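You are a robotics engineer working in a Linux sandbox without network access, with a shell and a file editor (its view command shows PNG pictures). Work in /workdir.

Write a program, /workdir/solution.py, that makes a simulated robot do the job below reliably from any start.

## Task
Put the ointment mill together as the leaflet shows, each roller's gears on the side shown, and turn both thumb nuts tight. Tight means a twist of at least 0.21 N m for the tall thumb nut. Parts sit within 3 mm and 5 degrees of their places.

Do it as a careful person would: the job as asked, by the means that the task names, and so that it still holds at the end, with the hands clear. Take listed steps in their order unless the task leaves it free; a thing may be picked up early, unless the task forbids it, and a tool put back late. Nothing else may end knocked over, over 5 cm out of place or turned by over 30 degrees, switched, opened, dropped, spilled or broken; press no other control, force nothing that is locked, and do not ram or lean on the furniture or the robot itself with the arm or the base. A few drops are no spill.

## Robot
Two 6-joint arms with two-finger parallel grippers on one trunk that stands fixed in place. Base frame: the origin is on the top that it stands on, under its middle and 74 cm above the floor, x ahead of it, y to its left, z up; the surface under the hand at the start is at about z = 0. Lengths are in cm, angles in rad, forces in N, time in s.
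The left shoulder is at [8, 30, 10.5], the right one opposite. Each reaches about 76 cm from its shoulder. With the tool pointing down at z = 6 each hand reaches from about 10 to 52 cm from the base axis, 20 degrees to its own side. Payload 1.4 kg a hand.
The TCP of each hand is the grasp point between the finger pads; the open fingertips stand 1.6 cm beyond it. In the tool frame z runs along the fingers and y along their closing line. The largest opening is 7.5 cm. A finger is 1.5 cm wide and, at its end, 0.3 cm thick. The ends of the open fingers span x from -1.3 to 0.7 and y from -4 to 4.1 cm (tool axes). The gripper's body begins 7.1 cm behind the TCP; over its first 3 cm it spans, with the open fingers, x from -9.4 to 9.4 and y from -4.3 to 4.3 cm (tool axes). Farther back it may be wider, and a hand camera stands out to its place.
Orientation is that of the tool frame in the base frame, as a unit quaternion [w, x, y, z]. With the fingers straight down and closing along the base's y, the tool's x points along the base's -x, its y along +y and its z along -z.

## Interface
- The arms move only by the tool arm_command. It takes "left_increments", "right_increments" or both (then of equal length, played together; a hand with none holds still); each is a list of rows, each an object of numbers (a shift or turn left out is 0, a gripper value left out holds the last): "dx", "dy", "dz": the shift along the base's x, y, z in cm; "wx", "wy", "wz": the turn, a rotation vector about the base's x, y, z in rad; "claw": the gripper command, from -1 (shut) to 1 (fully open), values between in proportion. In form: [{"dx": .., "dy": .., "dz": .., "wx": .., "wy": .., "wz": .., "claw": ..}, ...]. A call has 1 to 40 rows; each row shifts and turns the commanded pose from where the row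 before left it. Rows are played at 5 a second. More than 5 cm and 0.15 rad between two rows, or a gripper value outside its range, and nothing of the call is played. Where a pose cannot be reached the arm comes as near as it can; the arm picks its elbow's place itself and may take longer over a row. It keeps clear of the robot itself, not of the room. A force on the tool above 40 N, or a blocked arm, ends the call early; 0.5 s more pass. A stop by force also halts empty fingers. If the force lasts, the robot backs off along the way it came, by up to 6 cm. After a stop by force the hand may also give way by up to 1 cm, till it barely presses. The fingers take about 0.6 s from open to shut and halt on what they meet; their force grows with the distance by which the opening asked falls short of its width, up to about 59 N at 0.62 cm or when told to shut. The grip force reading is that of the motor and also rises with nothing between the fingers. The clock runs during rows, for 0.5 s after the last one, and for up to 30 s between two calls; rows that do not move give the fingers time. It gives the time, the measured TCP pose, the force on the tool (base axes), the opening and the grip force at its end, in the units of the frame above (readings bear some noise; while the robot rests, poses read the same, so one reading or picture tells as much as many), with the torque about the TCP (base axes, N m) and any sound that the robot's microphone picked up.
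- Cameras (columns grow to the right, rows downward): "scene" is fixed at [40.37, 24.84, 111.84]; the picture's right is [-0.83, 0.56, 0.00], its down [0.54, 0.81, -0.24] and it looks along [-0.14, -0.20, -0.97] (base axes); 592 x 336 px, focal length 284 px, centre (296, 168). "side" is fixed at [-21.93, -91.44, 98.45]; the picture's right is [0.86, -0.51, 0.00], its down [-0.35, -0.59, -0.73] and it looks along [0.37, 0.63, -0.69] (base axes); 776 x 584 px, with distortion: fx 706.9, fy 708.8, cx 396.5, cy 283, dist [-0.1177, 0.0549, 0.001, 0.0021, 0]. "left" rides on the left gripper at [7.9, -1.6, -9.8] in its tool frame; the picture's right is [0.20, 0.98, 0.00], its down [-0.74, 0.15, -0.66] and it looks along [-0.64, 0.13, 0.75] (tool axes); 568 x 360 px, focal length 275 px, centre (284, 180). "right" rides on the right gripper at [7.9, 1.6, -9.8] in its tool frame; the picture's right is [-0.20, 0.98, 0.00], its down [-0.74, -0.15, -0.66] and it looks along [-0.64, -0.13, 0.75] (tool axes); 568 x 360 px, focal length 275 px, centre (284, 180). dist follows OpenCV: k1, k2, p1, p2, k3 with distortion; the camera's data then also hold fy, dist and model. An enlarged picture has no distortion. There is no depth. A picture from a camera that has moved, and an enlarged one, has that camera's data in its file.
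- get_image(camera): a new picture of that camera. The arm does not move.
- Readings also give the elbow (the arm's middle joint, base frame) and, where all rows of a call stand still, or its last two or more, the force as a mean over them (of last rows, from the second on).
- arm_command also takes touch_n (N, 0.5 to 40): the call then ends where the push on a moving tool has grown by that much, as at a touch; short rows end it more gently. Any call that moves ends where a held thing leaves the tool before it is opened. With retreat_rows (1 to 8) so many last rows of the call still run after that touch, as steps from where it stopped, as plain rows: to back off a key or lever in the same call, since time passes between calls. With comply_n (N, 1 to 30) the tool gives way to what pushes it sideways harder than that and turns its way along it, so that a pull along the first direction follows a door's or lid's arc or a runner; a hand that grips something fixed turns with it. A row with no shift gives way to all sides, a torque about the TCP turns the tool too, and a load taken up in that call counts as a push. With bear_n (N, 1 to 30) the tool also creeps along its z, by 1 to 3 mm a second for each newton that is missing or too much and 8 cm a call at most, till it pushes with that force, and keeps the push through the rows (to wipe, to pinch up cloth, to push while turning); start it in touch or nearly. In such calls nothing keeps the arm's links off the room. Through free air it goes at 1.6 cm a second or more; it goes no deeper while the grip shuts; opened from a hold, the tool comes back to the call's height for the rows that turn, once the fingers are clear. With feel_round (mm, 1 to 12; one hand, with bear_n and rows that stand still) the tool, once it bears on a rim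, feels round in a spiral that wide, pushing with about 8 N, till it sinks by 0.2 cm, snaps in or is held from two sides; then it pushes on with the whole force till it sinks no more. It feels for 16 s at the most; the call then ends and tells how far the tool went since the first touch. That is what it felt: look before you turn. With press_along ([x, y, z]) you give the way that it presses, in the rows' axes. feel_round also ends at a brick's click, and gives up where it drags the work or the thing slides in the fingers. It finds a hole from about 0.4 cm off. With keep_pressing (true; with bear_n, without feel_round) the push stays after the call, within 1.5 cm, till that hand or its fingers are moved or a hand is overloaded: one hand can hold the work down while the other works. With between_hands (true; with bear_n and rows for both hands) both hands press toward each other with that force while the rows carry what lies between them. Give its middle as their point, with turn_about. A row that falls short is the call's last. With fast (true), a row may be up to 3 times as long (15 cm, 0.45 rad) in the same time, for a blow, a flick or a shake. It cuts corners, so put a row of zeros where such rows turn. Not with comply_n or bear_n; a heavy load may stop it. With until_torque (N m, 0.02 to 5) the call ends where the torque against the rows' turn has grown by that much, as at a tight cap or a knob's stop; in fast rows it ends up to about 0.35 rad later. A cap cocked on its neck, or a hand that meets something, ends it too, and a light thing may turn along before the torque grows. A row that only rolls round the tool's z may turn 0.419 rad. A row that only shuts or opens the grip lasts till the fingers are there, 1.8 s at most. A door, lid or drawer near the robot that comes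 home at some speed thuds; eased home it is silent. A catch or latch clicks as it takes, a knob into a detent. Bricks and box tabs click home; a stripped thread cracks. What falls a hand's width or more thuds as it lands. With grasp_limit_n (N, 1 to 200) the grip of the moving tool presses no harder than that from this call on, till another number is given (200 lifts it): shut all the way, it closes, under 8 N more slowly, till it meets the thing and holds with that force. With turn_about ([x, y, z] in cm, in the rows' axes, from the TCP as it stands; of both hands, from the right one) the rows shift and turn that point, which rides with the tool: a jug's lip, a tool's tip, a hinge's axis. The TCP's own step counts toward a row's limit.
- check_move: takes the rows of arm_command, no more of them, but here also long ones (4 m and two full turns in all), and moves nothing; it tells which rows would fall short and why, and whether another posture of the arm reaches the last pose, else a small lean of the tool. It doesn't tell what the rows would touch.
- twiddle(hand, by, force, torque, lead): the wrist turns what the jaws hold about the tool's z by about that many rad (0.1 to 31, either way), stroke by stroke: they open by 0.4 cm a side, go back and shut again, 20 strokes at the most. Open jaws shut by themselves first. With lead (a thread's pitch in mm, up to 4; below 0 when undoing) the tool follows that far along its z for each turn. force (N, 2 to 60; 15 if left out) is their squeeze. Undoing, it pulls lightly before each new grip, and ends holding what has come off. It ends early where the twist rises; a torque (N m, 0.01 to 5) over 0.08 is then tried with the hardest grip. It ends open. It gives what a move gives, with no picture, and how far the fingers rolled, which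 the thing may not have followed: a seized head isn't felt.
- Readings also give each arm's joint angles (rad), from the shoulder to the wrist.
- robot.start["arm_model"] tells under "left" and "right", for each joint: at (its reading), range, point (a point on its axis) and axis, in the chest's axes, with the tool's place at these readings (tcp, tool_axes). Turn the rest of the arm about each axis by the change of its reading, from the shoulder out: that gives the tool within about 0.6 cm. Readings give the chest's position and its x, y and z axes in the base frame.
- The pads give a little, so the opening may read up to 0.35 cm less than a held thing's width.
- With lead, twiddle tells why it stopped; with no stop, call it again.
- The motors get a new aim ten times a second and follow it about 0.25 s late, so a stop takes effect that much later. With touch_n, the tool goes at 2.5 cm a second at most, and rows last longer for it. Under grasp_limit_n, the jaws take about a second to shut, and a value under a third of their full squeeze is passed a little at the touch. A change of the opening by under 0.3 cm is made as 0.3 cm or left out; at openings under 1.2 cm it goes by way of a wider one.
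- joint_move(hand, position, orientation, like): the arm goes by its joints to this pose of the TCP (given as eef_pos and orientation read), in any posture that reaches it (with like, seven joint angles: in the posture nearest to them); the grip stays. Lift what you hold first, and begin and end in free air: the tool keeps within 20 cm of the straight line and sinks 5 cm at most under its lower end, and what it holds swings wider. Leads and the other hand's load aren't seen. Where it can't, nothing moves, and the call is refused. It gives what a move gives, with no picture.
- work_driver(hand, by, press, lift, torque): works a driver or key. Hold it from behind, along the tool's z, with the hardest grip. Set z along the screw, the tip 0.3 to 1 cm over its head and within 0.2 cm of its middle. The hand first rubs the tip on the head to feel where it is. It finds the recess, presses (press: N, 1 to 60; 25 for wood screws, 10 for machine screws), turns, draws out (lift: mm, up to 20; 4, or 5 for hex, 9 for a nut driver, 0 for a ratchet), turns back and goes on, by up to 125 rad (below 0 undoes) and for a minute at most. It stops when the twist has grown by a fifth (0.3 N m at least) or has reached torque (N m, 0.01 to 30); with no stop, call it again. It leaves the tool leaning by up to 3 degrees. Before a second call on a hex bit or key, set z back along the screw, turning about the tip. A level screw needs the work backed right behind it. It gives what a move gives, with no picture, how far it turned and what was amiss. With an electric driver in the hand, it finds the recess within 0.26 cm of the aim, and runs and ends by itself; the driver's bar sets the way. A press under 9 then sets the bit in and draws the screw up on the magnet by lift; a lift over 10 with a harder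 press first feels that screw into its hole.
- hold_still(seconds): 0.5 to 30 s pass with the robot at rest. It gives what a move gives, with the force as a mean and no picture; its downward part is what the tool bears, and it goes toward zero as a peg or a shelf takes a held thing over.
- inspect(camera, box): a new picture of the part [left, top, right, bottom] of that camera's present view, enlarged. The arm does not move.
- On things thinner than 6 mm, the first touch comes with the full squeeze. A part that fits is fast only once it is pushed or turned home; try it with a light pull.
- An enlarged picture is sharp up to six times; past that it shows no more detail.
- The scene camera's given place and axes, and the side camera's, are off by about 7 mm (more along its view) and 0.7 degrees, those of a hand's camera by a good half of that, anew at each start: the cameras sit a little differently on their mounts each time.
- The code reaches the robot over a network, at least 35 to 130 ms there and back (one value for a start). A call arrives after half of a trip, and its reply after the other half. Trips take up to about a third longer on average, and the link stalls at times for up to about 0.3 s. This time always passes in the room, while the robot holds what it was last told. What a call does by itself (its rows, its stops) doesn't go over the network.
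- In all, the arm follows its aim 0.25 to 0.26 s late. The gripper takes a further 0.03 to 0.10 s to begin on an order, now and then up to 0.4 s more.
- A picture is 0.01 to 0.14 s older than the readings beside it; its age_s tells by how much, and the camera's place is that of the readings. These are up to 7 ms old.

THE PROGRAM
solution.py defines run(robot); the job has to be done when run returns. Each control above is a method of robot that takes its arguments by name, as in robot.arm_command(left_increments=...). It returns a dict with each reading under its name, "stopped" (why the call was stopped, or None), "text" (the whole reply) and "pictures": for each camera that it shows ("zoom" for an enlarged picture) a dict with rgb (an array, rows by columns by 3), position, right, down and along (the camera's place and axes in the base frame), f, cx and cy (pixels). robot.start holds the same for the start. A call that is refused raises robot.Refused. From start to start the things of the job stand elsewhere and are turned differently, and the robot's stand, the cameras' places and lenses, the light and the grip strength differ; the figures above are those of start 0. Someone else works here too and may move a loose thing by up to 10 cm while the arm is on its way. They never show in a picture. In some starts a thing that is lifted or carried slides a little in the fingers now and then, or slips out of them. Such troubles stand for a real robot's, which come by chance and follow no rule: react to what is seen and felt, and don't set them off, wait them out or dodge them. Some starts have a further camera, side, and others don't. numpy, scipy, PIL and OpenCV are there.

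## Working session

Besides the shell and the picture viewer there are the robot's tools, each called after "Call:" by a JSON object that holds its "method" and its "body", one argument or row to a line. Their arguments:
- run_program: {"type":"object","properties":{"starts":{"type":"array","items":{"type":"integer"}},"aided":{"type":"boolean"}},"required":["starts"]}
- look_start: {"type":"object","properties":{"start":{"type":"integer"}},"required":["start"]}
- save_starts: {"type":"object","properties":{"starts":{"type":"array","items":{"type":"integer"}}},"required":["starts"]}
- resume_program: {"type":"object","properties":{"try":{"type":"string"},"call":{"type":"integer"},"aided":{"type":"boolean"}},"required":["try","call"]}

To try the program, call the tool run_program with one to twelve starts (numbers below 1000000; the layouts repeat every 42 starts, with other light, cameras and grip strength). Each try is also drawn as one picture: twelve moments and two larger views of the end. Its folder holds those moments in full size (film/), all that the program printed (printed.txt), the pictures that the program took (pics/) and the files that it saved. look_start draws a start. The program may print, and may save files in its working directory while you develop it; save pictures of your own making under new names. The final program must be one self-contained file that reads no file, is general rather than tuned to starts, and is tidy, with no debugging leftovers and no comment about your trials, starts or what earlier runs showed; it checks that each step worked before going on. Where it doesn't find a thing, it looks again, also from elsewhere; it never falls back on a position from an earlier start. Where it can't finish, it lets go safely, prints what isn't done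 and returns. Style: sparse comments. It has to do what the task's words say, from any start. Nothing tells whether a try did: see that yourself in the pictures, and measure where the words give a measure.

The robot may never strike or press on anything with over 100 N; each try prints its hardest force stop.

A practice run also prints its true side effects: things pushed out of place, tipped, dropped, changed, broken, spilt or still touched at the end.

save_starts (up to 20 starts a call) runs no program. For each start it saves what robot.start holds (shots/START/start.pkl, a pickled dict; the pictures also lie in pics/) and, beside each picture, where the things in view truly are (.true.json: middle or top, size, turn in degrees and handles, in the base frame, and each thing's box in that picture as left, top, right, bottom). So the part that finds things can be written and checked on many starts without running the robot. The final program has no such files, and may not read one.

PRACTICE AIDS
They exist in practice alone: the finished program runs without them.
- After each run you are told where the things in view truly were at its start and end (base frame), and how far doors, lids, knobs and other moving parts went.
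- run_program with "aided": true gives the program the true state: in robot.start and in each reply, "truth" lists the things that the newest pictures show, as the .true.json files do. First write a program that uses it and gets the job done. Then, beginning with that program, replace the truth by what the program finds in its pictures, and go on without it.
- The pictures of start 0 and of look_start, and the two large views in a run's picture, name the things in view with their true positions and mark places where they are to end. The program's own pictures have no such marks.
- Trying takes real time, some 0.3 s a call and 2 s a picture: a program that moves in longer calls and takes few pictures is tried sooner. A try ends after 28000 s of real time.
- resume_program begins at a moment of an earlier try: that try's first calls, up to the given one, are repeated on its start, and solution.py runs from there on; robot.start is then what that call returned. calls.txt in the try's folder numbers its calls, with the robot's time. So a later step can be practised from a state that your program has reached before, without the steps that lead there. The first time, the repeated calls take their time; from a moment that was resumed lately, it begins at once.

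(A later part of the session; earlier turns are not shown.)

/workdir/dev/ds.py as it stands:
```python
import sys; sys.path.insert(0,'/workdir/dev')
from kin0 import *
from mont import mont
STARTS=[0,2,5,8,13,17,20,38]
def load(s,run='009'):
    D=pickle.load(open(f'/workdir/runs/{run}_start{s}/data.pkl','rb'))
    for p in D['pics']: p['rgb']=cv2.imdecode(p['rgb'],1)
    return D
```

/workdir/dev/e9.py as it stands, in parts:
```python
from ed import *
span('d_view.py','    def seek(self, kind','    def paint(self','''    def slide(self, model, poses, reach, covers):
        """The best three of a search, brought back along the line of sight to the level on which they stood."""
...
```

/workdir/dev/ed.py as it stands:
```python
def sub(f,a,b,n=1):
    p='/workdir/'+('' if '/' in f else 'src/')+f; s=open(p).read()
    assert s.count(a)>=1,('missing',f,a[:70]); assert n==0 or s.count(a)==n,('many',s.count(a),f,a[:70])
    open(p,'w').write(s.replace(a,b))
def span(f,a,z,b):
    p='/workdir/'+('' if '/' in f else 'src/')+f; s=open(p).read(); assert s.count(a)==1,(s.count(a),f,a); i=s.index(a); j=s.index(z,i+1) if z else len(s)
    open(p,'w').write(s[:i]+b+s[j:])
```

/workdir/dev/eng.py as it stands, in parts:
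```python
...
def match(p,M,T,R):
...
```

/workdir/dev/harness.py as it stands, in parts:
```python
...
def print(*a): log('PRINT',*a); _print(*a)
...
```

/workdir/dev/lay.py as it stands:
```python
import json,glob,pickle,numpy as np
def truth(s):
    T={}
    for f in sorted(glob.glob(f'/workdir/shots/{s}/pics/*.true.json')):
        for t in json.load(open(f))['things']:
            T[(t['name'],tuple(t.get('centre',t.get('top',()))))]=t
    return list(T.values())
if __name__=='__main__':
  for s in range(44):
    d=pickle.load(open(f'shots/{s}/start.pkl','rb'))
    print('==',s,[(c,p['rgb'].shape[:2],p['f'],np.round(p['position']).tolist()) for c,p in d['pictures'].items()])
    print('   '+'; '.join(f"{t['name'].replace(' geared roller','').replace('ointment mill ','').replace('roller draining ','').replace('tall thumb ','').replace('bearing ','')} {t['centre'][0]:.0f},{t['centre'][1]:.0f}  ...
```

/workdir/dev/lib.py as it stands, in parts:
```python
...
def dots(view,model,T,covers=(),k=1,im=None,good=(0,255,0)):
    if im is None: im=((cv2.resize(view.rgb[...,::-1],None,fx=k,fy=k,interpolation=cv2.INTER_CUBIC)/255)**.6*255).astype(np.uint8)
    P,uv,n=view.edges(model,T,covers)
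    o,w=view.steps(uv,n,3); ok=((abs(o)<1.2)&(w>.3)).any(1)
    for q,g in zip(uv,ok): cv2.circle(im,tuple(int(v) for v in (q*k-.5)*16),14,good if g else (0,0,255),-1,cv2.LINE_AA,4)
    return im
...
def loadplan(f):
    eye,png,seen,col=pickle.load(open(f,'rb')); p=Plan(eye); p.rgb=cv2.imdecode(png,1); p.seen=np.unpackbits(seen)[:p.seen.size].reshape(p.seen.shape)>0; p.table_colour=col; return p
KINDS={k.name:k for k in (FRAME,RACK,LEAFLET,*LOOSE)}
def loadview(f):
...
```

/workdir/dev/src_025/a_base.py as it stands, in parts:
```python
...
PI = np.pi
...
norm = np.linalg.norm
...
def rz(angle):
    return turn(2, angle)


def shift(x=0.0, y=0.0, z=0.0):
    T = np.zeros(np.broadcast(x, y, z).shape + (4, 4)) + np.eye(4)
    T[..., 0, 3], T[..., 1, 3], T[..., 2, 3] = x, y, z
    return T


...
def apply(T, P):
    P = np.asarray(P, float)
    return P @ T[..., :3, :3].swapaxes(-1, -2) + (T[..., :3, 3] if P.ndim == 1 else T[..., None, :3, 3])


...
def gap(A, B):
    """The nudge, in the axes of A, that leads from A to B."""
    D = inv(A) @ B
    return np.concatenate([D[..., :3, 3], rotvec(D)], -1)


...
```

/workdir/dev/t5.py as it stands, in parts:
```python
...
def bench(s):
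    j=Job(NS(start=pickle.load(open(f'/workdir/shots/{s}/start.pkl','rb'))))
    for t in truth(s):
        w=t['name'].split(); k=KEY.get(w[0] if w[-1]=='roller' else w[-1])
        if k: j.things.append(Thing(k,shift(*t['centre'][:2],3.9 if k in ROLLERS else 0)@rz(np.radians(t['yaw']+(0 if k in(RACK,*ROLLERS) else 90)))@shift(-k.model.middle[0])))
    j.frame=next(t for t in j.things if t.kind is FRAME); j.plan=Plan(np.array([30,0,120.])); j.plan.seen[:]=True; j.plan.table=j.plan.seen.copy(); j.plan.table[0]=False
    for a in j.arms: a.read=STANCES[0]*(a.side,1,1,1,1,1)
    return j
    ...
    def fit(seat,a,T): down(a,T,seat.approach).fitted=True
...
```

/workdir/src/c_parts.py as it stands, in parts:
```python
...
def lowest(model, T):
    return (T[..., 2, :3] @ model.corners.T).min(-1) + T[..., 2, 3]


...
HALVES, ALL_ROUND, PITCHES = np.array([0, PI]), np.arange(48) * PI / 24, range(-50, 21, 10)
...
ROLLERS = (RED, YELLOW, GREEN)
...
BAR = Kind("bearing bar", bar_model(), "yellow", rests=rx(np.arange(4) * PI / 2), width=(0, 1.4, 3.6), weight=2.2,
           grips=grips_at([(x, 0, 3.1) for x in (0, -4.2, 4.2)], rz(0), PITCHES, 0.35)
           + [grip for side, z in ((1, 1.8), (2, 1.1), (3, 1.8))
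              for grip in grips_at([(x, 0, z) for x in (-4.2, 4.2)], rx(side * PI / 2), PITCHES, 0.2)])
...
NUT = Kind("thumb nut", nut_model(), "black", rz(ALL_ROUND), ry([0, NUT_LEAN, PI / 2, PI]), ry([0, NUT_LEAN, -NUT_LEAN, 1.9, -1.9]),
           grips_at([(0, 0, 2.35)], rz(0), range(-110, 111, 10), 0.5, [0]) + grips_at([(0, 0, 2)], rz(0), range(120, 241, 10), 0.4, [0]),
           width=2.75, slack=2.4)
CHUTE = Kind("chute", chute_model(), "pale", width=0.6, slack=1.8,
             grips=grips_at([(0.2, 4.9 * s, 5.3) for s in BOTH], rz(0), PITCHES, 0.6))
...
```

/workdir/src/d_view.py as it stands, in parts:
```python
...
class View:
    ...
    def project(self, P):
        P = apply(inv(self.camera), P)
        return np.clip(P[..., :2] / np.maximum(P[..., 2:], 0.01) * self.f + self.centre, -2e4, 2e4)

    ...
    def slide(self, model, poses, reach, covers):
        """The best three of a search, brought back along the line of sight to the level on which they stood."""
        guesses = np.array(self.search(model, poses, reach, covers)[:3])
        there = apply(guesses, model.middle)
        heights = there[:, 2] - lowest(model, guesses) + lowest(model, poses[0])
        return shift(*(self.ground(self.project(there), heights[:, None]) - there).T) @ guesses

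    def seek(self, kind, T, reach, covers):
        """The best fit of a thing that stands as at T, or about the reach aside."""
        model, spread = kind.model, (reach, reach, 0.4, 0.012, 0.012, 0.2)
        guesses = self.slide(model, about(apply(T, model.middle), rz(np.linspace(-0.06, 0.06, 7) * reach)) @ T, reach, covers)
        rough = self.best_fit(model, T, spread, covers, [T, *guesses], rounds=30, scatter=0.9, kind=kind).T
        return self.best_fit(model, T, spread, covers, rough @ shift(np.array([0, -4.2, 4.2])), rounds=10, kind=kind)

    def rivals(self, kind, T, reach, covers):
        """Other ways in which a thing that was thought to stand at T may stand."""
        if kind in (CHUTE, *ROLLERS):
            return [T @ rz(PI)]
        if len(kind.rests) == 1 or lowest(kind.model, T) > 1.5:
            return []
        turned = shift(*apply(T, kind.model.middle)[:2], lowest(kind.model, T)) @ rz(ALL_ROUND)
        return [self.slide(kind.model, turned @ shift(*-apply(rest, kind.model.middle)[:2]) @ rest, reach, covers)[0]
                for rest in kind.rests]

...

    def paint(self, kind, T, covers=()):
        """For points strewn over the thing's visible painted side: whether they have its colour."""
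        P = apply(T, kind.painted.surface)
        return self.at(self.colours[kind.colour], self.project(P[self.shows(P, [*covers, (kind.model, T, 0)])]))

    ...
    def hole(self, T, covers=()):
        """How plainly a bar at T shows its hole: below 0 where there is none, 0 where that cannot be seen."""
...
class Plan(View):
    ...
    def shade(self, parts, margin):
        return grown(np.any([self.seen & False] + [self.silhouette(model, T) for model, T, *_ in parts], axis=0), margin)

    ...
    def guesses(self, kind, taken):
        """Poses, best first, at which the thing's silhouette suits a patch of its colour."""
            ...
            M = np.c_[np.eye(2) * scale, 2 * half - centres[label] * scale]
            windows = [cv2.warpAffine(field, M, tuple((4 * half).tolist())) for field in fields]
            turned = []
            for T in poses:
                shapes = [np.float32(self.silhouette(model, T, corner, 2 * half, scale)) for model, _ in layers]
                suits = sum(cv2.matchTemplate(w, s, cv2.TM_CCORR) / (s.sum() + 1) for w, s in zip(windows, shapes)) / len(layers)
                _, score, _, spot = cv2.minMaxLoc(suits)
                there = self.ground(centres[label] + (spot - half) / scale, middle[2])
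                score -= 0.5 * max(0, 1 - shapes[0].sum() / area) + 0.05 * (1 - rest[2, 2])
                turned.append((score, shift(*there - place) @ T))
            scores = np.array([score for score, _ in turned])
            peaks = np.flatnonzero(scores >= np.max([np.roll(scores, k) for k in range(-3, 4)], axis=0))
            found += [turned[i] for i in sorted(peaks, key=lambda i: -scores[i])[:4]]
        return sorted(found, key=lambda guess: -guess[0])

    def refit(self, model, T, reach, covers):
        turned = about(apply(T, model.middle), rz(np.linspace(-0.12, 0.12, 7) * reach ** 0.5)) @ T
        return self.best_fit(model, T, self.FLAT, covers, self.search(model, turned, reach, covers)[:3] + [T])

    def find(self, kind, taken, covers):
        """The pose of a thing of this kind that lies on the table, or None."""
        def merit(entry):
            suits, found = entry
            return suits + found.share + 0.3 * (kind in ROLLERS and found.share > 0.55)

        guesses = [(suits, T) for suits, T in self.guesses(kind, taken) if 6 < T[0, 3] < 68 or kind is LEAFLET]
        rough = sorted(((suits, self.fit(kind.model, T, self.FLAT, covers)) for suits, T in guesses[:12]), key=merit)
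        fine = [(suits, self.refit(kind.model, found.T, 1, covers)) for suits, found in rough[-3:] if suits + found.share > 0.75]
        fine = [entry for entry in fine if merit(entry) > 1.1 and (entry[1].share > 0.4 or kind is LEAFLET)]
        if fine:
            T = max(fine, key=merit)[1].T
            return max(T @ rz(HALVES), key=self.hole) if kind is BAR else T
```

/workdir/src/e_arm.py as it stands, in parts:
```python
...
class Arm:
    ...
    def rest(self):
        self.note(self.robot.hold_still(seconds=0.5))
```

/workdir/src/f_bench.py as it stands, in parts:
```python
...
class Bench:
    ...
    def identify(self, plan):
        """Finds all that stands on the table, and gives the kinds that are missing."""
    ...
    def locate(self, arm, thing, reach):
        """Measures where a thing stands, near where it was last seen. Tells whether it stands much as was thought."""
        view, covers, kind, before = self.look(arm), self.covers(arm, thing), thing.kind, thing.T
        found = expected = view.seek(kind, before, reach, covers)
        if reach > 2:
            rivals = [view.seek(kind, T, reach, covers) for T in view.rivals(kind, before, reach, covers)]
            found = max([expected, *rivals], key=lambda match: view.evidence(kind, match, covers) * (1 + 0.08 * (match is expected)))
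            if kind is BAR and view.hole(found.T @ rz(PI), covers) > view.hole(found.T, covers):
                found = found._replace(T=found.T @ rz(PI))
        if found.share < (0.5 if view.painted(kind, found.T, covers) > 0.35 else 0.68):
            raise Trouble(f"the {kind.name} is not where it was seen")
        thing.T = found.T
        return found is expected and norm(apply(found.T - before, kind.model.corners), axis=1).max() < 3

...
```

```bash
cd /workdir; cat > dev/t21.py <<'E'
exec(open('/workdir/dev/lib.py').read())
K=KINDS[sys.argv[2]]; out=[]; seen=set()
for f in sorted(glob.glob(f'/workdir/runs/{sys.argv[1]}/v*.pkl')):
    d=pickle.load(open(f,'rb'))
    if d['load'] or not any(x['name']==K.name for x in d['fits']): continue
    v=loadview(f); x=next((x for x in v.d['fits'] if x['name']==K.name),None)
    if K not in ROLLERS and lowest(K.model,x['prior'])>1.5 or K in ROLLERS and x['prior'][2,3]>6: continue
    i=int(f[-7:-4]); seen.add((f[:-8],i))
    if (f[:-8],i-1) in seen: continue
    c=x['covers']; tr=[u for u in v.d['truth'] if K.name in u['name']]
    if not tr: continue
    u=min(tr,key=lambda u:norm(u['centre']-x['prior'][:3,3]))
    if norm(u['centre']-apply(x['prior'],K.model.middle))>4: continue
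    M=[v.seek(K,T,3,c) for T in [x['prior'],*v.rivals(K,x['prior'],3,c)]]
    out.append(dict(f=f,tilt=u['tilt'],rows=[(np.degrees(np.arccos(np.clip(m.T[2,2],-1,1))),m.share,m.count,v.paint(K,m.T,c).sum(),len(v.paint(K,m.T,c)),norm(u['centre']-apply(m.T,K.model.middle))) for m in M],T=[m.T for m in M]))
pickle.dump(out,open(f'/workdir/dev/riv_{K.name.split()[-1]}.pkl','wb')); print(len(out))
E
(time python3 dev/t21.py '02[456]*' 'thumb nut') 2>&1 | grep -v '^$' | head -3 &
(time python3 dev/t21.py '02[56]*' 'bearing bar') 2>&1 | grep -v '^$' | head -3; wait
```

```text
45
real	5m20.398s
user	5m15.330s
63
real	5m41.895s
user	5m30.591s
```

```bash
cd /workdir; cat > dev/t22.py <<'E'
import pickle,numpy as np,sys
for k in ('nut','bar'):
    for e in pickle.load(open(f'/workdir/dev/riv_{k}.pkl','rb')):
        R=np.array(e['rows']); ok=abs(R[:,0]-e['tilt'])<12
        ed=(R[:,1]-.4)*R[:,2]; pa=R[:,3]-.4*R[:,4]
        wrong=np.flatnonzero(~ok); g=np.flatnonzero(ok)
        if not len(g): print('none',e['f'][-16:]); continue
        g=g[0] if ok[0] else g[np.argmax(ed[g])]; w=wrong[np.argmax((ed+.25*pa)[wrong])]
        if ok[0] and ed[g]>1.3*ed[w] and ed[g]>20 and R[g,5]<1.5: continue
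        print(k,e['f'][-16:-4].replace('_start','/'),'exp-ok' if ok[0] else 'EXP-WRONG',int(e['tilt']),f'right s{R[g,1]:.2f} e{ed[g]:.0f} p{pa[g]:.0f} d{R[g,5]:.1f}| wrong t{R[w,0]:.0f} s{R[w,1]:.2f} e{ed[w]:.0f} p{pa[w]:.0f}')
E
python3 dev/t22.py
```

```text
nut tart101/v097 exp-ok 0 right s0.89 e34 p166 d1.7| wrong t90 s0.51 e8 p195
nut tart101/v131 exp-ok 0 right s0.87 e33 p149 d1.6| wrong t69 s0.55 e9 p147
nut start89/v193 exp-ok 0 right s0.86 e33 p166 d1.7| wrong t90 s0.51 e7 p151
nut tart127/v099 exp-ok 0 right s0.88 e28 p52 d1.6| wrong t69 s0.39 e-1 p155
nut tart127/v128 exp-ok 0 right s0.87 e33 p147 d2.8| wrong t69 s0.54 e8 p165
nut tart132/v100 exp-ok 0 right s0.85 e32 p138 d1.8| wrong t69 s0.53 e8 p159
nut tart132/v132 exp-ok 0 right s0.87 e35 p43 d2.0| wrong t90 s0.48 e6 p94
nut tart134/v117 exp-ok 0 right s0.86 e33 p137 d1.8| wrong t90 s0.52 e8 p178
nut tart140/v151 EXP-WRONG 70 right s0.89 e37 p189 d1.4| wrong t90 s0.52 e9 p208
nut tart140/v157 EXP-WRONG 70 right s0.88 e36 p175 d1.3| wrong t90 s0.60 e14 p184
nut tart140/v175 EXP-WRONG 70 right s0.87 e35 p164 d1.4| wrong t180 s0.56 e12 p114
nut tart140/v180 EXP-WRONG 90 right s0.59 e13 p138 d1.2| wrong t69 s0.57 e13 p141
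nut tart142/v158 exp-ok 0 right s0.86 e32 p152 d1.5| wrong t69 s0.49 e6 p158
nut start22/v024 exp-ok 0 right s0.87 e33 p163 d2.2| wrong t69 s0.53 e8 p158
nut start22/v028 exp-ok 0 right s0.80 e25 p139 d2.1| wrong t180 s0.51 e8 p183
nut start22/v086 EXP-WRONG 180 right s0.81 e29 p154 d2.2| wrong t90 s0.54 e10 p83
nut start22/v090 EXP-WRONG 180 right s0.81 e29 p168 d1.9| wrong t69 s0.54 e9 p133
nut start22/v094 EXP-WRONG 177 right s0.75 e26 p185 d2.0| wrong t69 s0.52 e9 p100
nut start22/v098 EXP-WRONG 180 right s0.81 e29 p155 d1.9| wrong t90 s0.61 e16 p126
nut start22/v102 EXP-WRONG 180 right s0.80 e28 p189 d1.9| wrong t90 s0.61 e15 p163
nut start22/v107 EXP-WRONG 180 right s0.78 e28 p163 d2.0| wrong t90 s0.65 e18 p129
nut start22/v110 EXP-WRONG 180 right s0.81 e29 p172 d2.0| wrong t90 s0.54 e11 p106
nut start22/v114 EXP-WRONG 180 right s0.75 e26 p163 d1.9| wrong t69 s0.62 e16 p94
nut start22/v118 EXP-WRONG 180 right s0.81 e30 p180 d2.0| wrong t0 s0.62 e14 p70
nut start22/v122 EXP-WRONG 180 right s0.81 e29 p158 d2.0| wrong t90 s0.62 e16 p152
nut start23/v028 exp-ok 0 right s0.82 e30 p176 d1.8| wrong t90 s0.53 e9 p151
nut start23/v105 exp-ok 69 right s0.85 e28 p119 d1.9| wrong t180 s0.39 e-0 p163
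nut start23/v115 EXP-WRONG 90 right s0.87 e24 p160 d1.7| wrong t69 s0.53 e10 p192
bar tart126/v081 exp-ok 0 right s0.76 e43 p35 d1.3| wrong t179 s0.61 e40 p30
bar tart129/v067 exp-ok 0 right s0.77 e34 p3 d1.6| wrong t179 s0.61 e30 p-8
bar tart132/v079 exp-ok 0 right s0.84 e51 p129 d0.8| wrong t179 s0.64 e45 p101
bar tart133/v069 exp-ok 0 right s0.91 e28 p55 d0.2| wrong t180 s0.57 e22 p84
bar tart141/v079 exp-ok 0 right s0.81 e47 p35 d1.6| wrong t179 s0.52 e21 p22
bar tart141/v090 exp-ok 0 right s0.89 e69 p124 d2.7| wrong t179 s0.63 e49 p128
bar tart142/v076 exp-ok 0 right s0.85 e51 p54 d0.9| wrong t178 s0.63 e44 p41
bar start22/v016 exp-ok 0 right s0.78 e61 p27 d1.9| wrong t180 s0.40 e1 p98
bar start22/v020 exp-ok 0 right s0.82 e47 p26 d1.4| wrong t179 s0.62 e39 p41
bar start22/v048 exp-ok 90 right s0.85 e99 p153 d2.2| wrong t0 s0.52 e20 p48
bar start22/v072 exp-ok 90 right s0.92 e108 p159 d2.1| wrong t180 s0.62 e42 p33
bar start23/v071 exp-ok 0 right s0.75 e43 p130 d2.0| wrong t178 s0.54 e28 p140
```

```bash
cd /workdir; grep -n "def locate" -A 24 dev/src_025/f_bench.py; cat dev/t9.py; sed -i 's/if ok\[0\] and ed\[g\].*/w=wrong[np.argmax(R[wrong,1])]\n        if R[g,1]>R[w,1]+.15 and R[g,1]>.72: continue/' dev/t22.py; python3 dev/t22.py
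```

```text
275:    def locate(self, arm, thing, reach):
276-        """Measures where a thing stands, near where it was last seen. Tells whether it stands much as was thought."""
277-        view, covers, kind, before = self.look(arm), self.covers(arm, thing), thing.kind, thing.T
278-
279-        def evidence(match):
280-            return (match.share - 0.4) * match.count + 0.5 * (view.paint(kind, match.T, covers) - 0.4).sum() * (kind in ROLLERS)
281-
282-        found = view.seek(kind, before, reach, covers)
283-        if kind is BAR and reach > 2 and view.hole(found.T @ rz(PI), covers) > view.hole(found.T, covers):
284-            found = found._replace(T=found.T @ rz(PI))
285-        if kind in (CHUTE, *ROLLERS) and reach > 2:
286-            found = max(found, view.seek(kind, before @ rz(PI), reach, covers), key=evidence)
287-        if found.share < (0.5 if view.painted(kind, found.T, covers) > 0.35 else 0.68):
288-            raise Trouble(f"the {kind.name} is not where it was seen")
289-        thing.T = found.T
290-        return norm(apply(found.T - before, kind.model.corners), axis=1).max() < 3
291-
292-    def inspect_load(self, arm, view):
293-        """Measures how the load sits in the fingers, and tells whether it was made out."""
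294-        model, covers, prior = arm.load.model, self.covers(arm, arm.load), arm.tool @ arm.hold
295-        if not arm.holds(arm.load.kind):
296-            raise Trouble(f"the {arm.load.kind.name} slipped from the fingers")
297-        pads = arm.tool @ shift(z=1)
298-        steady = view.fit(model, prior, (0.06, 0.04, 0.06, 0.01, 0.03, 0.01), covers, prior, pads, (5, 4, 3, 3))
299-        slip, rounds = (1.0, 6) if steady.share > 0.58 else (2.2, 40)
exec(open('/workdir/dev/t5.py').read().split("if __name__")[0])
import os,re
last={}
for pat in sys.argv[1:]:
  for d in sorted(glob.glob('/workdir/runs/'+pat)):
    P=sorted(glob.glob(d+'/plan00[123].pkl'))
    if P: last[int(d.split('start')[1].split('_')[0])]=P[-1]
for s,f in last.items():
    j=bench(s%42); true=j.things; j.things=[]; plan=loadplan(f); t0=time.time(); miss=j.identify(plan); out=[]
    d0=j.frame.T[:3,3]-next(t for t in true if t.kind is FRAME).T[:3,3]
    for t in j.things:
        c=[u for u in true if u.kind is t.kind]
        if not c: continue
        u=min(c,key=lambda u:norm(u.T[:2,3]-t.T[:2,3])); e=norm(apply(t.T,t.model.middle)-d0-apply(u.T,u.model.middle)); a=np.degrees(norm(gap(u.T@t.kind.turns,t.T)[:,3:],axis=1).min())
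        if e>(1 if t.kind is not LEAFLET else 2.5) or a>4: out.append(f'{t.kind.name} {e:.1f} {a:.0f}')
    print(s,f[-22:-19],f[-5],[k.name for k in miss],out,sum(t.kind.colour is None for t in j.things),f'{time.time()-t0:.0f}s',flush=True)
nut tart140/v180 EXP-WRONG 90 right s0.59 e13 p138 d1.2| wrong t180 s0.59 e10 p137
nut start22/v107 EXP-WRONG 180 right s0.78 e28 p163 d2.0| wrong t90 s0.65 e18 p129
nut start22/v114 EXP-WRONG 180 right s0.75 e26 p163 d1.9| wrong t69 s0.62 e16 p94
bar tart126/v081 exp-ok 0 right s0.76 e43 p35 d1.3| wrong t179 s0.61 e40 p30
bar tart135/v089 exp-ok 0 right s0.70 e41 p11 d1.0| wrong t179 s0.54 e29 p62
bar tart135/v100 exp-ok 0 right s0.67 e34 p37 d0.8| wrong t178 s0.53 e26 p39
bar start19/v019 exp-ok 0 right s0.69 e43 p25 d1.3| wrong t90 s0.52 e21 p12
bar start19/v023 exp-ok 0 right s0.70 e42 p24 d1.2| wrong t90 s0.51 e13 p9
bar start23/v016 exp-ok 0 right s0.72 e43 p60 d0.8| wrong t90 s0.53 e22 p89
bar start23/v060 exp-ok 90 right s0.89 e63 p107 d0.9| wrong t1 s0.80 e23 p61
```

```bash
cd /workdir/dev; cat > e1.py <<'E'
exec(open('ed.py').read())
span('d_view.py','    def rivals(self','    def paint(self','''    def recognise(self, kind, T, reach, covers):
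        """Like seek, but the thing may also stand the other way round or have tipped over."""
        def evidence(match):
            return (match.share - 0.4) * match.count + 0.5 * (self.paint(kind, match.T, covers) - 0.4).sum() * (kind in ROLLERS)

        found = self.seek(kind, T, reach, covers)
        if kind in (CHUTE, *ROLLERS):
            return max(found, self.seek(kind, T @ rz(PI), reach, covers), key=evidence)
        if len(kind.rests) > 1 and lowest(kind.model, T) < 1.5:
            turned = shift(*apply(T, kind.model.middle)[:2], lowest(kind.model, T)) @ rz(ALL_ROUND)
            ways = [turned @ shift(*-apply(rest, kind.model.middle)[:2]) @ rest for rest in kind.rests]
            rivals = [self.seek(kind, self.slide(kind.model, poses, reach, covers)[0], reach, covers) for poses in ways]
            found = max(found, *rivals, key=lambda match: match.share + 0.08 * (match is found))
        if kind is BAR and self.hole(found.T @ rz(PI), covers) > self.hole(found.T, covers):
            return found._replace(T=found.T @ rz(PI))
        return found

''')
span('f_bench.py','        found = expected = view.seek','        if found.share < (0.5','''        found = (view.recognise if reach > 2 else view.seek)(kind, before, reach, covers)
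''')
sub('f_bench.py','''        return found is expected and norm(apply(found.T - before, kind.model.corners), axis=1).max() < 3''',
'''        return norm(apply(found.T - before, kind.model.corners), axis=1).max() < 3 and norm(gap(before, found.T)[3:]) < 0.5''')
E
python3 e1.py; cd ..; grep -n "rivals\|evidence\|\.seek\|def locate\|locate" dev/harness.py | head; cat dev/harness.py | wc -l; timeout 550 python3 dev/t9.py '025*'
```

```text
160
126 5_s 1 [] [] 7 7s
127 5_s 1 [] [] 1 8s
129 5_s 1 [] [] 3 8s
132 5_s 3 [] [] 2 7s
133 5_s 1 [] [] 1 9s
134 5_s 3 [] [] 1 8s
135 5_s 3 [] [] 2 8s
138 5_s 3 ['leaflet'] ['thumb nut 1.3 69', 'thumb nut 1.5 69'] 2 8s
140 5_s 3 [] [] 4 9s
141 5_s 3 [] [] 2 8s
142 5_s 3 [] [] 2 8s
144 5_s 3 [] [] 1 7s
```

```bash
cd /workdir; cat dev/harness.py; cat tr; cat lg
```

```text
# ================================================================ dev harness
import pickle as _pk, time as _tm, os as _os, glob as _gl, json as _js, traceback as _tb
np.set_printoptions(precision=2,suppress=True,linewidth=200)
_L=open('log.txt','w'); _S=dict(clock=0,calls=0,n=0,truth={},wr=[],bench=None)
CFG=globals().get('CFG',{})
def log(*a): _L.write(f"{_S['clock']:.0f}#{_S['calls']} "+' '.join(' '.join(map(str,a)).split()).replace('[ ','[')+'\n'); _L.flush()
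_print=print
def print(*a): log('PRINT',*a); _print(*a)
class _Proxy:
    def __init__(s,r): s._r=r; s.start=r.start; s.Refused=r.Refused
    def __getattr__(s,k):
        f=getattr(s._r,k)
        def g(**kw):
            r=f(**kw); _S['calls']+=1; _S['clock']=r.get('clock',_S['clock']); _S['reply']=r
            if r.get('truth'): _S['truth']=r['truth']
            if r.get('stopped'): log('STOPPED',r['stopped'])
            for key in r:
                if key not in('stopped','text','taken','truth','pictures','clock') and not key.startswith(('left_','right_','chest')) and not key.startswith('stop') and 'joints allow' not in key and 'times;' not in key: log('KEY',key,r[key])
            return r
        return g
def _wrap(cls,name):
    def deco(f):
        old=getattr(cls,name,None)
        if old: setattr(cls,name,lambda s,*a,**k:f(old,s,*a,**k))
    return deco
def _name(model): return next((k.name for k in (FRAME,RACK,LEAFLET,*LOOSE) if k.model is model),'?')
def _dots(im,view,model,T,covers,k=1,good=(0,255,0)):
    P,uv,n=view.edges(model,T,covers)
    if len(P)<1: return 0
    o,w=view.steps(uv,n,3); ok=((abs(o)<1.2)&(w>.3)).any(1)
    for q,g in zip(uv,ok): cv2.circle(im,tuple(int(v) for v in (q*k-.5)*16),12,good if g else (0,0,255),-1,cv2.LINE_AA,4)
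    return len(P)
def _fit(old,s,model,prior,spread,covers=(),*a,**k):
    _S['depth']=_S.get('depth',0)+1
    try: T,share,_=found=old(s,model,prior,spread,covers,*a,**k)
    finally: _S['depth']-=1
    if type(s) is View and not _S['depth']:
        if not hasattr(s,'im'): _S['n']+=1; s.no=_S['n']; s.fits=[]; s.im=((cv2.resize(s.rgb[...,::-1],None,fx=1.5,fy=1.5,interpolation=cv2.INTER_CUBIC)/255)**.7*255).astype(np.uint8)
        n=_dots(s.im,s,model,T,covers,1.5,(0,255,0) if model is FRAME.model else (255,255,0)); cv2.imwrite(f'v{s.no:03d}.jpg',s.im[::-1,::-1])
        m=shift(*apply(prior,model.middle)); d=gap(m,T@inv(prior)@m); kind=next((k for k in LOOSE if k.model is model),None)
        log(f'  fit v{s.no} {_name(model)} q{share*100:.0f} n{n}',f'p{s.painted(kind,T,covers)*100:.0f}' if kind else '',d[:3],np.round(d[3:]*1e3).astype(int))
        if hasattr(s,'info'):
            C=inv(s.camera); s.fits.append(dict(name=_name(model),prior=C@prior,T=C@T,share=share,covers=[(_name(m),C@X,g) for m,X,g in covers]))
            _pk.dump(dict(s.info,fits=s.fits,png=cv2.imencode('.png',s.rgb)[1],camera=s.camera,colour=s.table_colour),open(f'v{s.no:03d}.pkl','wb'))
    return found
_wrap(View,'fit')(_fit); _wrap(View,'best_fit')(_fit)
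@_wrap(Bench,'look')
def _f(old,s,arm,*a,**k):
    v=old(s,arm,*a,**k); v.info=dict(side=arm.side,opening=arm.opening,mount=arm.mount,read=arm.read,truth=_S['truth'],frame=s.frame.T,load=arm.load and arm.load.kind.name); return v
@_wrap(Arm,'trim')
def _f(old,s,goal,points,*a,**k):
    e=lambda:(apply(s.tool,points)-apply(goal,points)).mean(0); e0=e(); n=old(s,goal,points,*a,**k); log('  trim',k,e0,'->',e(),n); return n
@_wrap(Arm,'follow')
def _f(old,s,path,*a,**k):
    old(s,path,*a,**k); log('  follow',s.name[0],len(path),s.tool[:3,3].round(1),'err',(s.tool-s.fk(path[-1]))[:3,3],np.round((s.q-path[-1])*1e3).astype(int),'w',s.opening)
@_wrap(Arm,'play')
def _f(old,s,aims,*a,**k):
    import sys; b=s.read; a0=s.aim; who=sys._getframe(2).f_code.co_name; loc=sys._getframe(2).f_locals
    try: return old(s,aims,*a,**k)
    finally: _S['wr'].append(dict(t=_S['clock'],arm=s.name,who=who,before=b,aim0=a0,aims=np.array(aims)[-12:],after=s.read,sag=s.sag(s.q),F=s.force,M=s.moment,load=s.load and s.load.kind.name,w=s.load and s.load.kind.weight,hold=s.hold,step=loc.get('step')))
def _yaw(T): return np.degrees(np.arctan2(T[1,0],T[0,0]))
def _cmp(b):
    out=[]
    for t in b.things:
        key={'red roller':'red g','yellow roller':'yellow','green roller':'green'}.get(t.kind.name,t.kind.name)
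        tr=[u for u in b.robot.start.get('truth',[]) if key in u['name']]; c=apply(t.T,t.model.middle)
        if tr: u=min(tr,key=lambda u:norm(c-u['centre'])); out.append(f"{key}{(c-u['centre'])[:2].round(1)}{(_yaw(t.T)-u['yaw']+45)%90-45:.0f}")
        else: out.append(f'{key}@{c[:2].round(1)}{_yaw(t.T):.0f}')
    return ' '.join(out)
@_wrap(Bench,'identify')
def _f(old,s,plan,*a,**k):
    t0=_tm.process_time(); r=old(s,plan,*a,**k); im=plan.rgb[...,::-1].copy(); _S['n']+=1
    _pk.dump((plan.eye,cv2.imencode('.png',plan.rgb)[1],np.packbits(plan.seen),plan.table_colour),open(f"plan{_S['n']:03d}.pkl",'wb'))
    for t in s.things: _dots(im,plan,t.model,t.T,())
    cv2.imwrite(f"v{_S['n']:03d}.jpg",im); log('identify v%d'%_S['n'],f'{_tm.process_time()-t0:.0f}s missing',[k.name for k in r],_cmp(s)); return r
@_wrap(Bench,'route')
def _f(old,s,*a,**k):
    t0=_tm.process_time()
    try: return old(s,*a,**k)
    finally:
        if _tm.process_time()-t0>1: log('  route time',round(_tm.process_time()-t0,1))
@_wrap(Bench,'calibrate')
def _f(old,s):
    m=[a.mount for a in s.arms]; old(s)
    for a,x in zip(s.arms,m): log('calib',np.round(a.offset*1e3),gap(x,a.mount)*[1,1,1,1e3,1e3,1e3])
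    log(_cmp(s))
def _key(kind): return {'red roller':'red g','yellow roller':'yellow','green roller':'green'}.get(kind.name,kind.name)
def _true(b,kind,T):
    """truth of the thing (relative to the frame) and the error of T against it"""
    tr=[u for u in _S['truth'] if _key(kind) in u['name']]; fr=[u for u in [*_S['truth'],*b.robot.start.get('truth',[])] if 'frame' in u['name']]
    if not tr or not fr: return ''
    c=apply(T,kind.model.middle)-b.frame.T[:3,3]; o=np.array(fr[0]['centre'])*(1,1,0); u=min(tr,key=lambda u:norm(c+o-u['centre']))
    return f"TRUE {(u['centre']-o).round(1)} yaw {u['yaw']:.0f} tilt {u.get('tilt')} mine-true {(c+o-u['centre']).round(1)} myaw {_yaw(T):.0f} frame {fr[0]['centre'][:2]} {fr[0]['yaw']:.0f}"
@_wrap(Job,'next_move')
def _f(old,s,thing,*a,**k):
    r=old(s,thing,*a,**k); log('MOVE',thing.kind.name,r[0].name,'grip',r[1][:3,3].round(1),r[1][:3,2],'from',thing.T[:3,3].round(1),'tilt',round(np.degrees(np.arccos(min(1,thing.T[2,2])))),'to',r[2].args[-1][:3,3].round(1),round(r[2].args[-1][2,2],2),getattr(r[2].func,'__name__','fit')); return r
@_wrap(Job,'grips')
def _f(old,s,arm,thing,*a,**k):
    r=old(s,arm,thing,*a,**k)
    if len(a)<3 or a[2]<.1: log('  grips',arm.name,np.flatnonzero(np.isfinite(r[0]))[:12])
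    return r
@_wrap(Bench,'inspect_load')
def _f(old,s,arm,*a,**k):
    r=old(s,arm,*a,**k); log('  load',(inv(s.frame.T)@arm.tool@arm.hold)[:3,3],_true(s,arm.load.kind,arm.tool@arm.hold),'F',arm.force.round(0)); return r
@_wrap(Job,'check')
def _f(old,s,arm,thing,*a,**k):
    n=_S['n']
    try: return old(s,arm,thing,*a,**k)
    finally: log('CHECK',thing.kind.name,thing.fitted,'looks',_S['n']-n,_true(s,thing.kind,thing.T))
@_wrap(Arm,'claw')
def _f(old,s,*a,**k):
    T=s.tool; old(s,*a,**k); log('  claw',a,s.opening,(s.tool-T)[:3,3])
@_wrap(Arm,'dip')
def _f(old,s,d,*a,**k):
    T=s.tool; old(s,d,*a,**k); log('  dip',round(d,2),(s.tool-T)[:3,3])
@_wrap(Arm,'jiggle')
def _f(old,s,m,*a,**k):
    T=s.tool; old(s,m,*a,**k); log('  jiggle',np.round(a,2),(s.tool-T)[:3,3],np.round(m*1e3).astype(int))
@_wrap(Job,'withstands')
def _f(old,s,arm,nut):
    c=_S['calls']; r=old(s,arm,nut); log('TWIST',r,_S['calls']-c,arm.moment[2],'z %.2f'%nut.T[2,3],_true(s,NUT,nut.T)[:32]); return r
@_wrap(Job,'measure')
def _f(old,s,*a,**k): _S['found']=old(s,*a,**k); return _S['found']
def _exc(old,s,*a,**k):
    try: return old(s,*a,**k)
    except Trouble: raise
    except Exception: log('EXC',[f'{f.name}:{f.lineno}' for f in _tb.extract_tb(__import__('sys').exc_info()[2]) if f.name not in('_f','<lambda>','_exc')],_tb.format_exc().splitlines()[-1]); raise
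for _n in('install','prepare','free_hand','survey'): _wrap(Job,_n)(_exc)
@_wrap(Plan,'refit')
def _f(old,s,model,T,reach,*a):
    r=old(s,model,T,reach,*a)
    if reach>1: log('FRAMEFIT',gap(T,r.T),r.share)
    return r
Trouble.__init__=lambda s,m:(Exception.__init__(s,m),log('TROUBLE',m))[0]
class _P(_pk.Pickler):
    def persistent_id(s,o):
        for k,v in _NAMED.items():
            if o is v: return k
        if isinstance(o,type) and globals().get(o.__name__) is o: return 'cls:'+o.__name__
class _U(_pk.Unpickler):
    def persistent_load(s,k): return globals()[k[4:]] if k.startswith('cls:') else _NAMED[k]
_NAMED={k:v for k,v in globals().items() if isinstance(v,Kind)}
_NAMED.update({k+'.m':v.model for k,v in list(_NAMED.items())})
def checkpoint(b,tag):
    keep={k:vars(b.plan).pop(k) for k in('colours','image','table') if k in vars(b.plan)}
    _P(open(f"ck_{_S['clock']}.pkl",'wb')).dump((b,b.robot.start,_S['calls'],_S['n'],_S['reply'].get('left_eef_pos'),_S['reply'].get('right_eef_pos'))); vars(b.plan).update(keep)
    log('CHECKPOINT',tag,f'cpu {_tm.process_time():.0f}')
_run=globals().get('run')
def run(robot):
    r=_NAMED['robot']=_Proxy(robot); b=None
    if robot.start.get('clock',1)>0:
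        c=robot.start['clock']
        for f in sorted(_gl.glob('/workdir/runs/*/ck_*.pkl'),key=lambda f:abs(float(f.split('ck_')[1][:-4])-c)):
            b,r.start,_S['calls'],_S['n'],pl,pr=_U(open(f,'rb')).load()
            if norm(np.r_[pl,pr]-np.r_[robot.start['left_eef_pos'],robot.start['right_eef_pos']])<.5: break
        log('resumed',f,c); _S['clock']=c; _S['reply']=robot.start
    try: main(r,b)
    except BaseException: log('EXC',[f'{f.name}:{f.lineno}' for f in _tb.extract_tb(__import__('sys').exc_info()[2]) if f.name not in('_f','<lambda>')],_tb.format_exc().splitlines()[-1]); _print(_tb.format_exc()[-100:])
    finally:
        _pk.dump(_S['wr'],open('wr.pkl','wb')); log('END cpu',round(_tm.process_time()),'rss',__import__('resource').getrusage(0).ru_maxrss//1000)
#!/bin/bash
for d in /workdir/runs/$(printf %03d $1)_start${2:-*}; do echo -n "${d##*start}: "; grep -E "TROUBLE|KEY|STOPPED|EXC|CHECK .* False" $d/log.txt | sed 's/#[0-9]* / /; s/TROUBLE //; s/ looks.*//' | cut -c1-${W:-75} | uniq -c -f1 | sed 's/^ *1 //; s/^ *\([0-9]*\) \([0-9]\)/\1x \2/' | tr '\n' ';'; echo; done
#!/bin/bash
# lg RUN START [from-regex] [grep -v regex]
sed -n "/${3:-CHECKPOINT 0}/,\$p" /workdir/runs/$(printf %03d $1)_start$2{,_*}/log.txt 2>/dev/null | grep -Ev "${4:-ZZZ}" | sed 's/ frame \[[^]]*\] -90//; s/ myaw / y/' | cut -c1-${W:-140}
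```

```bash
cd /workdir; cat > dev/t23.py <<'E'
exec(open('/workdir/dev/t5.py').read().split("if __name__")[0])
j=bench(138%42); true=j.things; j.things=[]; plan=loadplan('/workdir/runs/025_start138/plan003.pkl'); j.identify(plan)
ims=[]
for t in j.things:
    if t.kind is NUT:
        u,v=plan.project(t.T[None,:3,3])[0].astype(int); im=dots(plan,NUT.model,t.T,k=5); ims.append(im[max(0,v*5-150):v*5+150,u*5-150:u*5+150])
        print(t.T[:3,3], plan.fit(NUT.model,t.T,plan.FLAT).share)
cv2.imwrite('/workdir/dev/m.png',np.hstack(ims))
taken=plan.shade([(t.model,t.T) for t in j.things if t.kind is not NUT and t.kind.colour],3)
for s,T in plan.guesses(NUT,taken)[:14]: print(round(s,2),T[:3,3],T[2,2].round(2),round(plan.fit(NUT.model,T,plan.FLAT).share,2),round(plan.refit(NUT.model,T,1,()).share,2))
E
python3 dev/t23.py
```

```text
[31.93 21.28  0.74] 0.7111868176059344
[47.63 15.08  0.74] 0.6690758775924657
0.71 [31.77 21.15  0.74] 0.35 0.69 0.72
0.7 [44.64 14.8   1.38] 0.0 0.57 0.62
0.67 [47.36 14.85  0.74] 0.35 0.67 0.67
0.66 [32.45 18.89  1.38] 0.0 0.48 0.56
0.63 [30.56 19.52 -0.  ] 1.0 0.53 0.77
0.63 [30.56 19.52 -0.  ] 1.0 0.54 0.77
0.63 [30.56 19.52 -0.  ] 1.0 0.53 0.77
0.63 [30.56 19.52 -0.  ] 1.0 0.54 0.77
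0.63 [44.96 15.06  0.74] 0.35 0.5 0.62
0.62 [32.5  18.95  0.74] 0.35 0.65 0.66
0.6 [31.23 21.6   1.38] 0.0 0.58 0.59
0.59 [29.88 18.32  1.38] 0.0 0.54 0.7
0.57 [29.86 18.62  0.74] 0.35 0.53 0.56
0.55 [31.08 20.28  2.89] -1.0 0.63 0.65
```

View /workdir/dev/m.png

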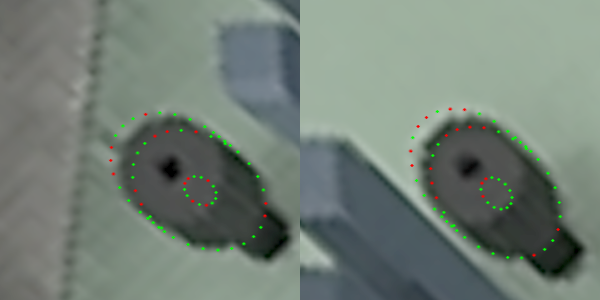

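```bash
cd /workdir/dev; cat > e1.py <<'E'
exec(open('ed.py').read())
sub('d_view.py','+ 0.05 * (1 - rest[2, 2])','+ 0.1 * (rest[2, 2] < 0.9)')
sub('d_view.py','''        fine = [(suits, self.refit(kind.model, found.T, 1, covers)) for suits, found in rough[-3:] if suits + found.share > 0.75]''',
'''        rough = [entry for entry in rough[:-3] if entry[1].T[2, 2] > 0.9 and len(kind.rests) > 1][-1:] + rough[-3:]
        fine = [(suits, self.refit(kind.model, found.T, 1, covers)) for suits, found in rough if suits + found.share > 0.75]''')
E
python3 e1.py; cd ..; cat > dev/t24.py <<'E'
exec(open('/workdir/dev/t5.py').read().split("if __name__")[0])
for f in sys.argv[1:]:
    s=int(f.split('start')[1].split('/')[0]); j=bench(s%42); j.things=[]; plan=loadplan(f); m=j.identify(plan)
    print(f[-22:],[k.name for k in m],[(t.kind.name[-3:],*t.T[:2,3].round().astype(int).tolist(),round(np.degrees(np.arccos(np.clip(t.T[2,2],-1,1))))) for t in j.things if t.kind in(NUT,BAR)])
E
ls runs/026_start{19,22,23}/plan* runs/025_start{134,140}/plan* | tr '\n' ' ' | sed 's/runs\///g'; for s in 19 22 23; do grep -E "MOVE" runs/026_start$s/log.txt | sed 's/grip.*from//; s/ to .*//' | sed -n '5,12p' | tr '\n' ';'; echo; done
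```

```text
025_start134/plan001.pkl 025_start134/plan002.pkl 025_start134/plan003.pkl 025_start134/plan004.pkl 025_start134/plan116.pkl 025_start134/plan161.pkl 025_start134/plan162.pkl 025_start134/plan163.pkl 025_start134/plan164.pkl 025_start134/plan165.pkl 025_start134/plan166.pkl 025_start134/plan167.pkl 025_start134/plan168.pkl 025_start134/plan169.pkl 025_start134/plan170.pkl 025_start134/plan171.pkl 025_start134/plan172.pkl 025_start134/plan173.pkl 025_start134/plan174.pkl 025_start134/plan175.pkl 025_start134/plan176.pkl 025_start134/plan177.pkl 025_start134/plan178.pkl 025_start134/plan179.pkl 025_start134/plan180.pkl 025_start134/plan181.pkl 025_start134/plan182.pkl 025_start134/plan183.pkl 025_start134/plan184.pkl 025_start134/plan185.pkl 025_start134/plan186.pkl 025_start134/plan187.pkl 025_start134/plan188.pkl 025_start134/plan189.pkl 025_start134/plan190.pkl 025_start134/plan191.pkl 025_start134/plan192.pkl 025_start134/plan193.pkl 025_start140/plan001.pkl 025_start140/plan002.pkl 025_start140/plan003.pkl 025_start140/plan004.pkl 025_start140/plan142.pkl 025_start140/plan143.pkl 025_start140/plan144.pkl 025_start140/plan145.pkl 025_start140/plan146.pkl 025_start140/plan147.pkl 025_start140/plan148.pkl 025_start140/plan149.pkl 025_start140/plan150.pkl 025_start140/plan153.pkl 025_start140/plan154.pkl 025_start140/plan155.pkl 025_start140/plan156.pkl 025_start140/plan159.pkl 025_start140/plan160.pkl 025_start140/plan161.pkl 025_start140/plan162.pkl 025_start140/plan163.pkl 025_start140/plan164.pkl 025_start140/plan165.pkl 025_start140/plan166.pkl 025_start140/plan167.pkl 025_start140/plan168.pkl 025_start140/plan169.pkl 025_start140/plan170.pkl 025_start140/plan171.pkl 025_start140/plan172.pkl 025_start140/plan173.pkl 025_start140/plan174.pkl 025_start140/plan181.pkl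 025_start140/plan182.pkl 025_start140/plan183.pkl 025_start140/plan184.pkl 026_start19/plan001.pkl 026_start19/plan002.pkl 026_start19/plan003.pkl 026_start19/plan004.pkl 026_start19/plan034.pkl 026_start19/plan035.pkl 026_start19/plan036.pkl 026_start19/plan037.pkl 026_start19/plan077.pkl 026_start19/plan104.pkl 026_start19/plan108.pkl 026_start19/plan109.pkl 026_start19/plan110.pkl 026_start19/plan111.pkl 026_start22/plan001.pkl 026_start22/plan032.pkl 026_start22/plan089.pkl 026_start22/plan093.pkl 026_start22/plan097.pkl 026_start22/plan101.pkl 026_start22/plan106.pkl 026_start22/plan109.pkl 026_start22/plan113.pkl 026_start22/plan117.pkl 026_start22/plan121.pkl 026_start23/plan001.pkl 026_start23/plan032.pkl 026_start23/plan059.pkl 434#167 MOVE drip pan right  [40.4 -25.5 -0. ] tilt 0;515#208 MOVE bearing bar right  [17.7 -52.6 0.7] tilt 90;526#212 MOVE bearing bar right  [17.3 -52.4 1.1] tilt 90;561#230 MOVE bearing bar left  [27.3 0.8 24.7] tilt 46;631#269 MOVE bearing bar right  [37.3 -43.7 0.7] tilt 90;652#276 MOVE bearing bar right  [36.8 -43.7 0.5] tilt 90;676#293 MOVE bearing bar left  [28.3 -4.6 24.8] tilt 72;690#298 MOVE bearing bar left  [29.4 -4.8 24.4] tilt 72;
362#153 MOVE drip pan left  [25.5 -16.6 0. ] tilt 0;488#213 MOVE bearing bar left  [49.9 49.3 0.7] tilt 90;498#217 MOVE bearing bar left  [48.1 49.9 0.9] tilt 90;530#238 MOVE bearing bar right  [22.5 1.3 27.3] tilt 36;542#242 MOVE bearing bar right  [22.5 1.4 27.1] tilt 36;595#271 MOVE bearing bar left  [23.5 -11.2 0.1] tilt 0;685#317 MOVE bearing bar right  [42.4 -48. 0.7] tilt 90;724#336 MOVE bearing bar left  [24.2 -10.2 23.8] tilt 72;
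356#154 MOVE drip pan right  [27.8 -28.3 -0. ] tilt 0;440#197 MOVE bearing bar right  [40.6 -38.2 0.7] tilt 90;477#216 MOVE bearing bar left  [22.5 -2. 27.6] tilt 38;489#221 MOVE bearing bar left  [22.5 -2.3 27.5] tilt 39;498#225 MOVE bearing bar left  [22.4 -2.1 27.4] tilt 39;505#229 MOVE bearing bar left  [22.8 -2.5 27.5] tilt 39;514#233 MOVE bearing bar left  [22.6 -2.1 27.4] tilt 39;520#237 MOVE bearing bar left  [22.7 -2.5 27.3] tilt 39;
```

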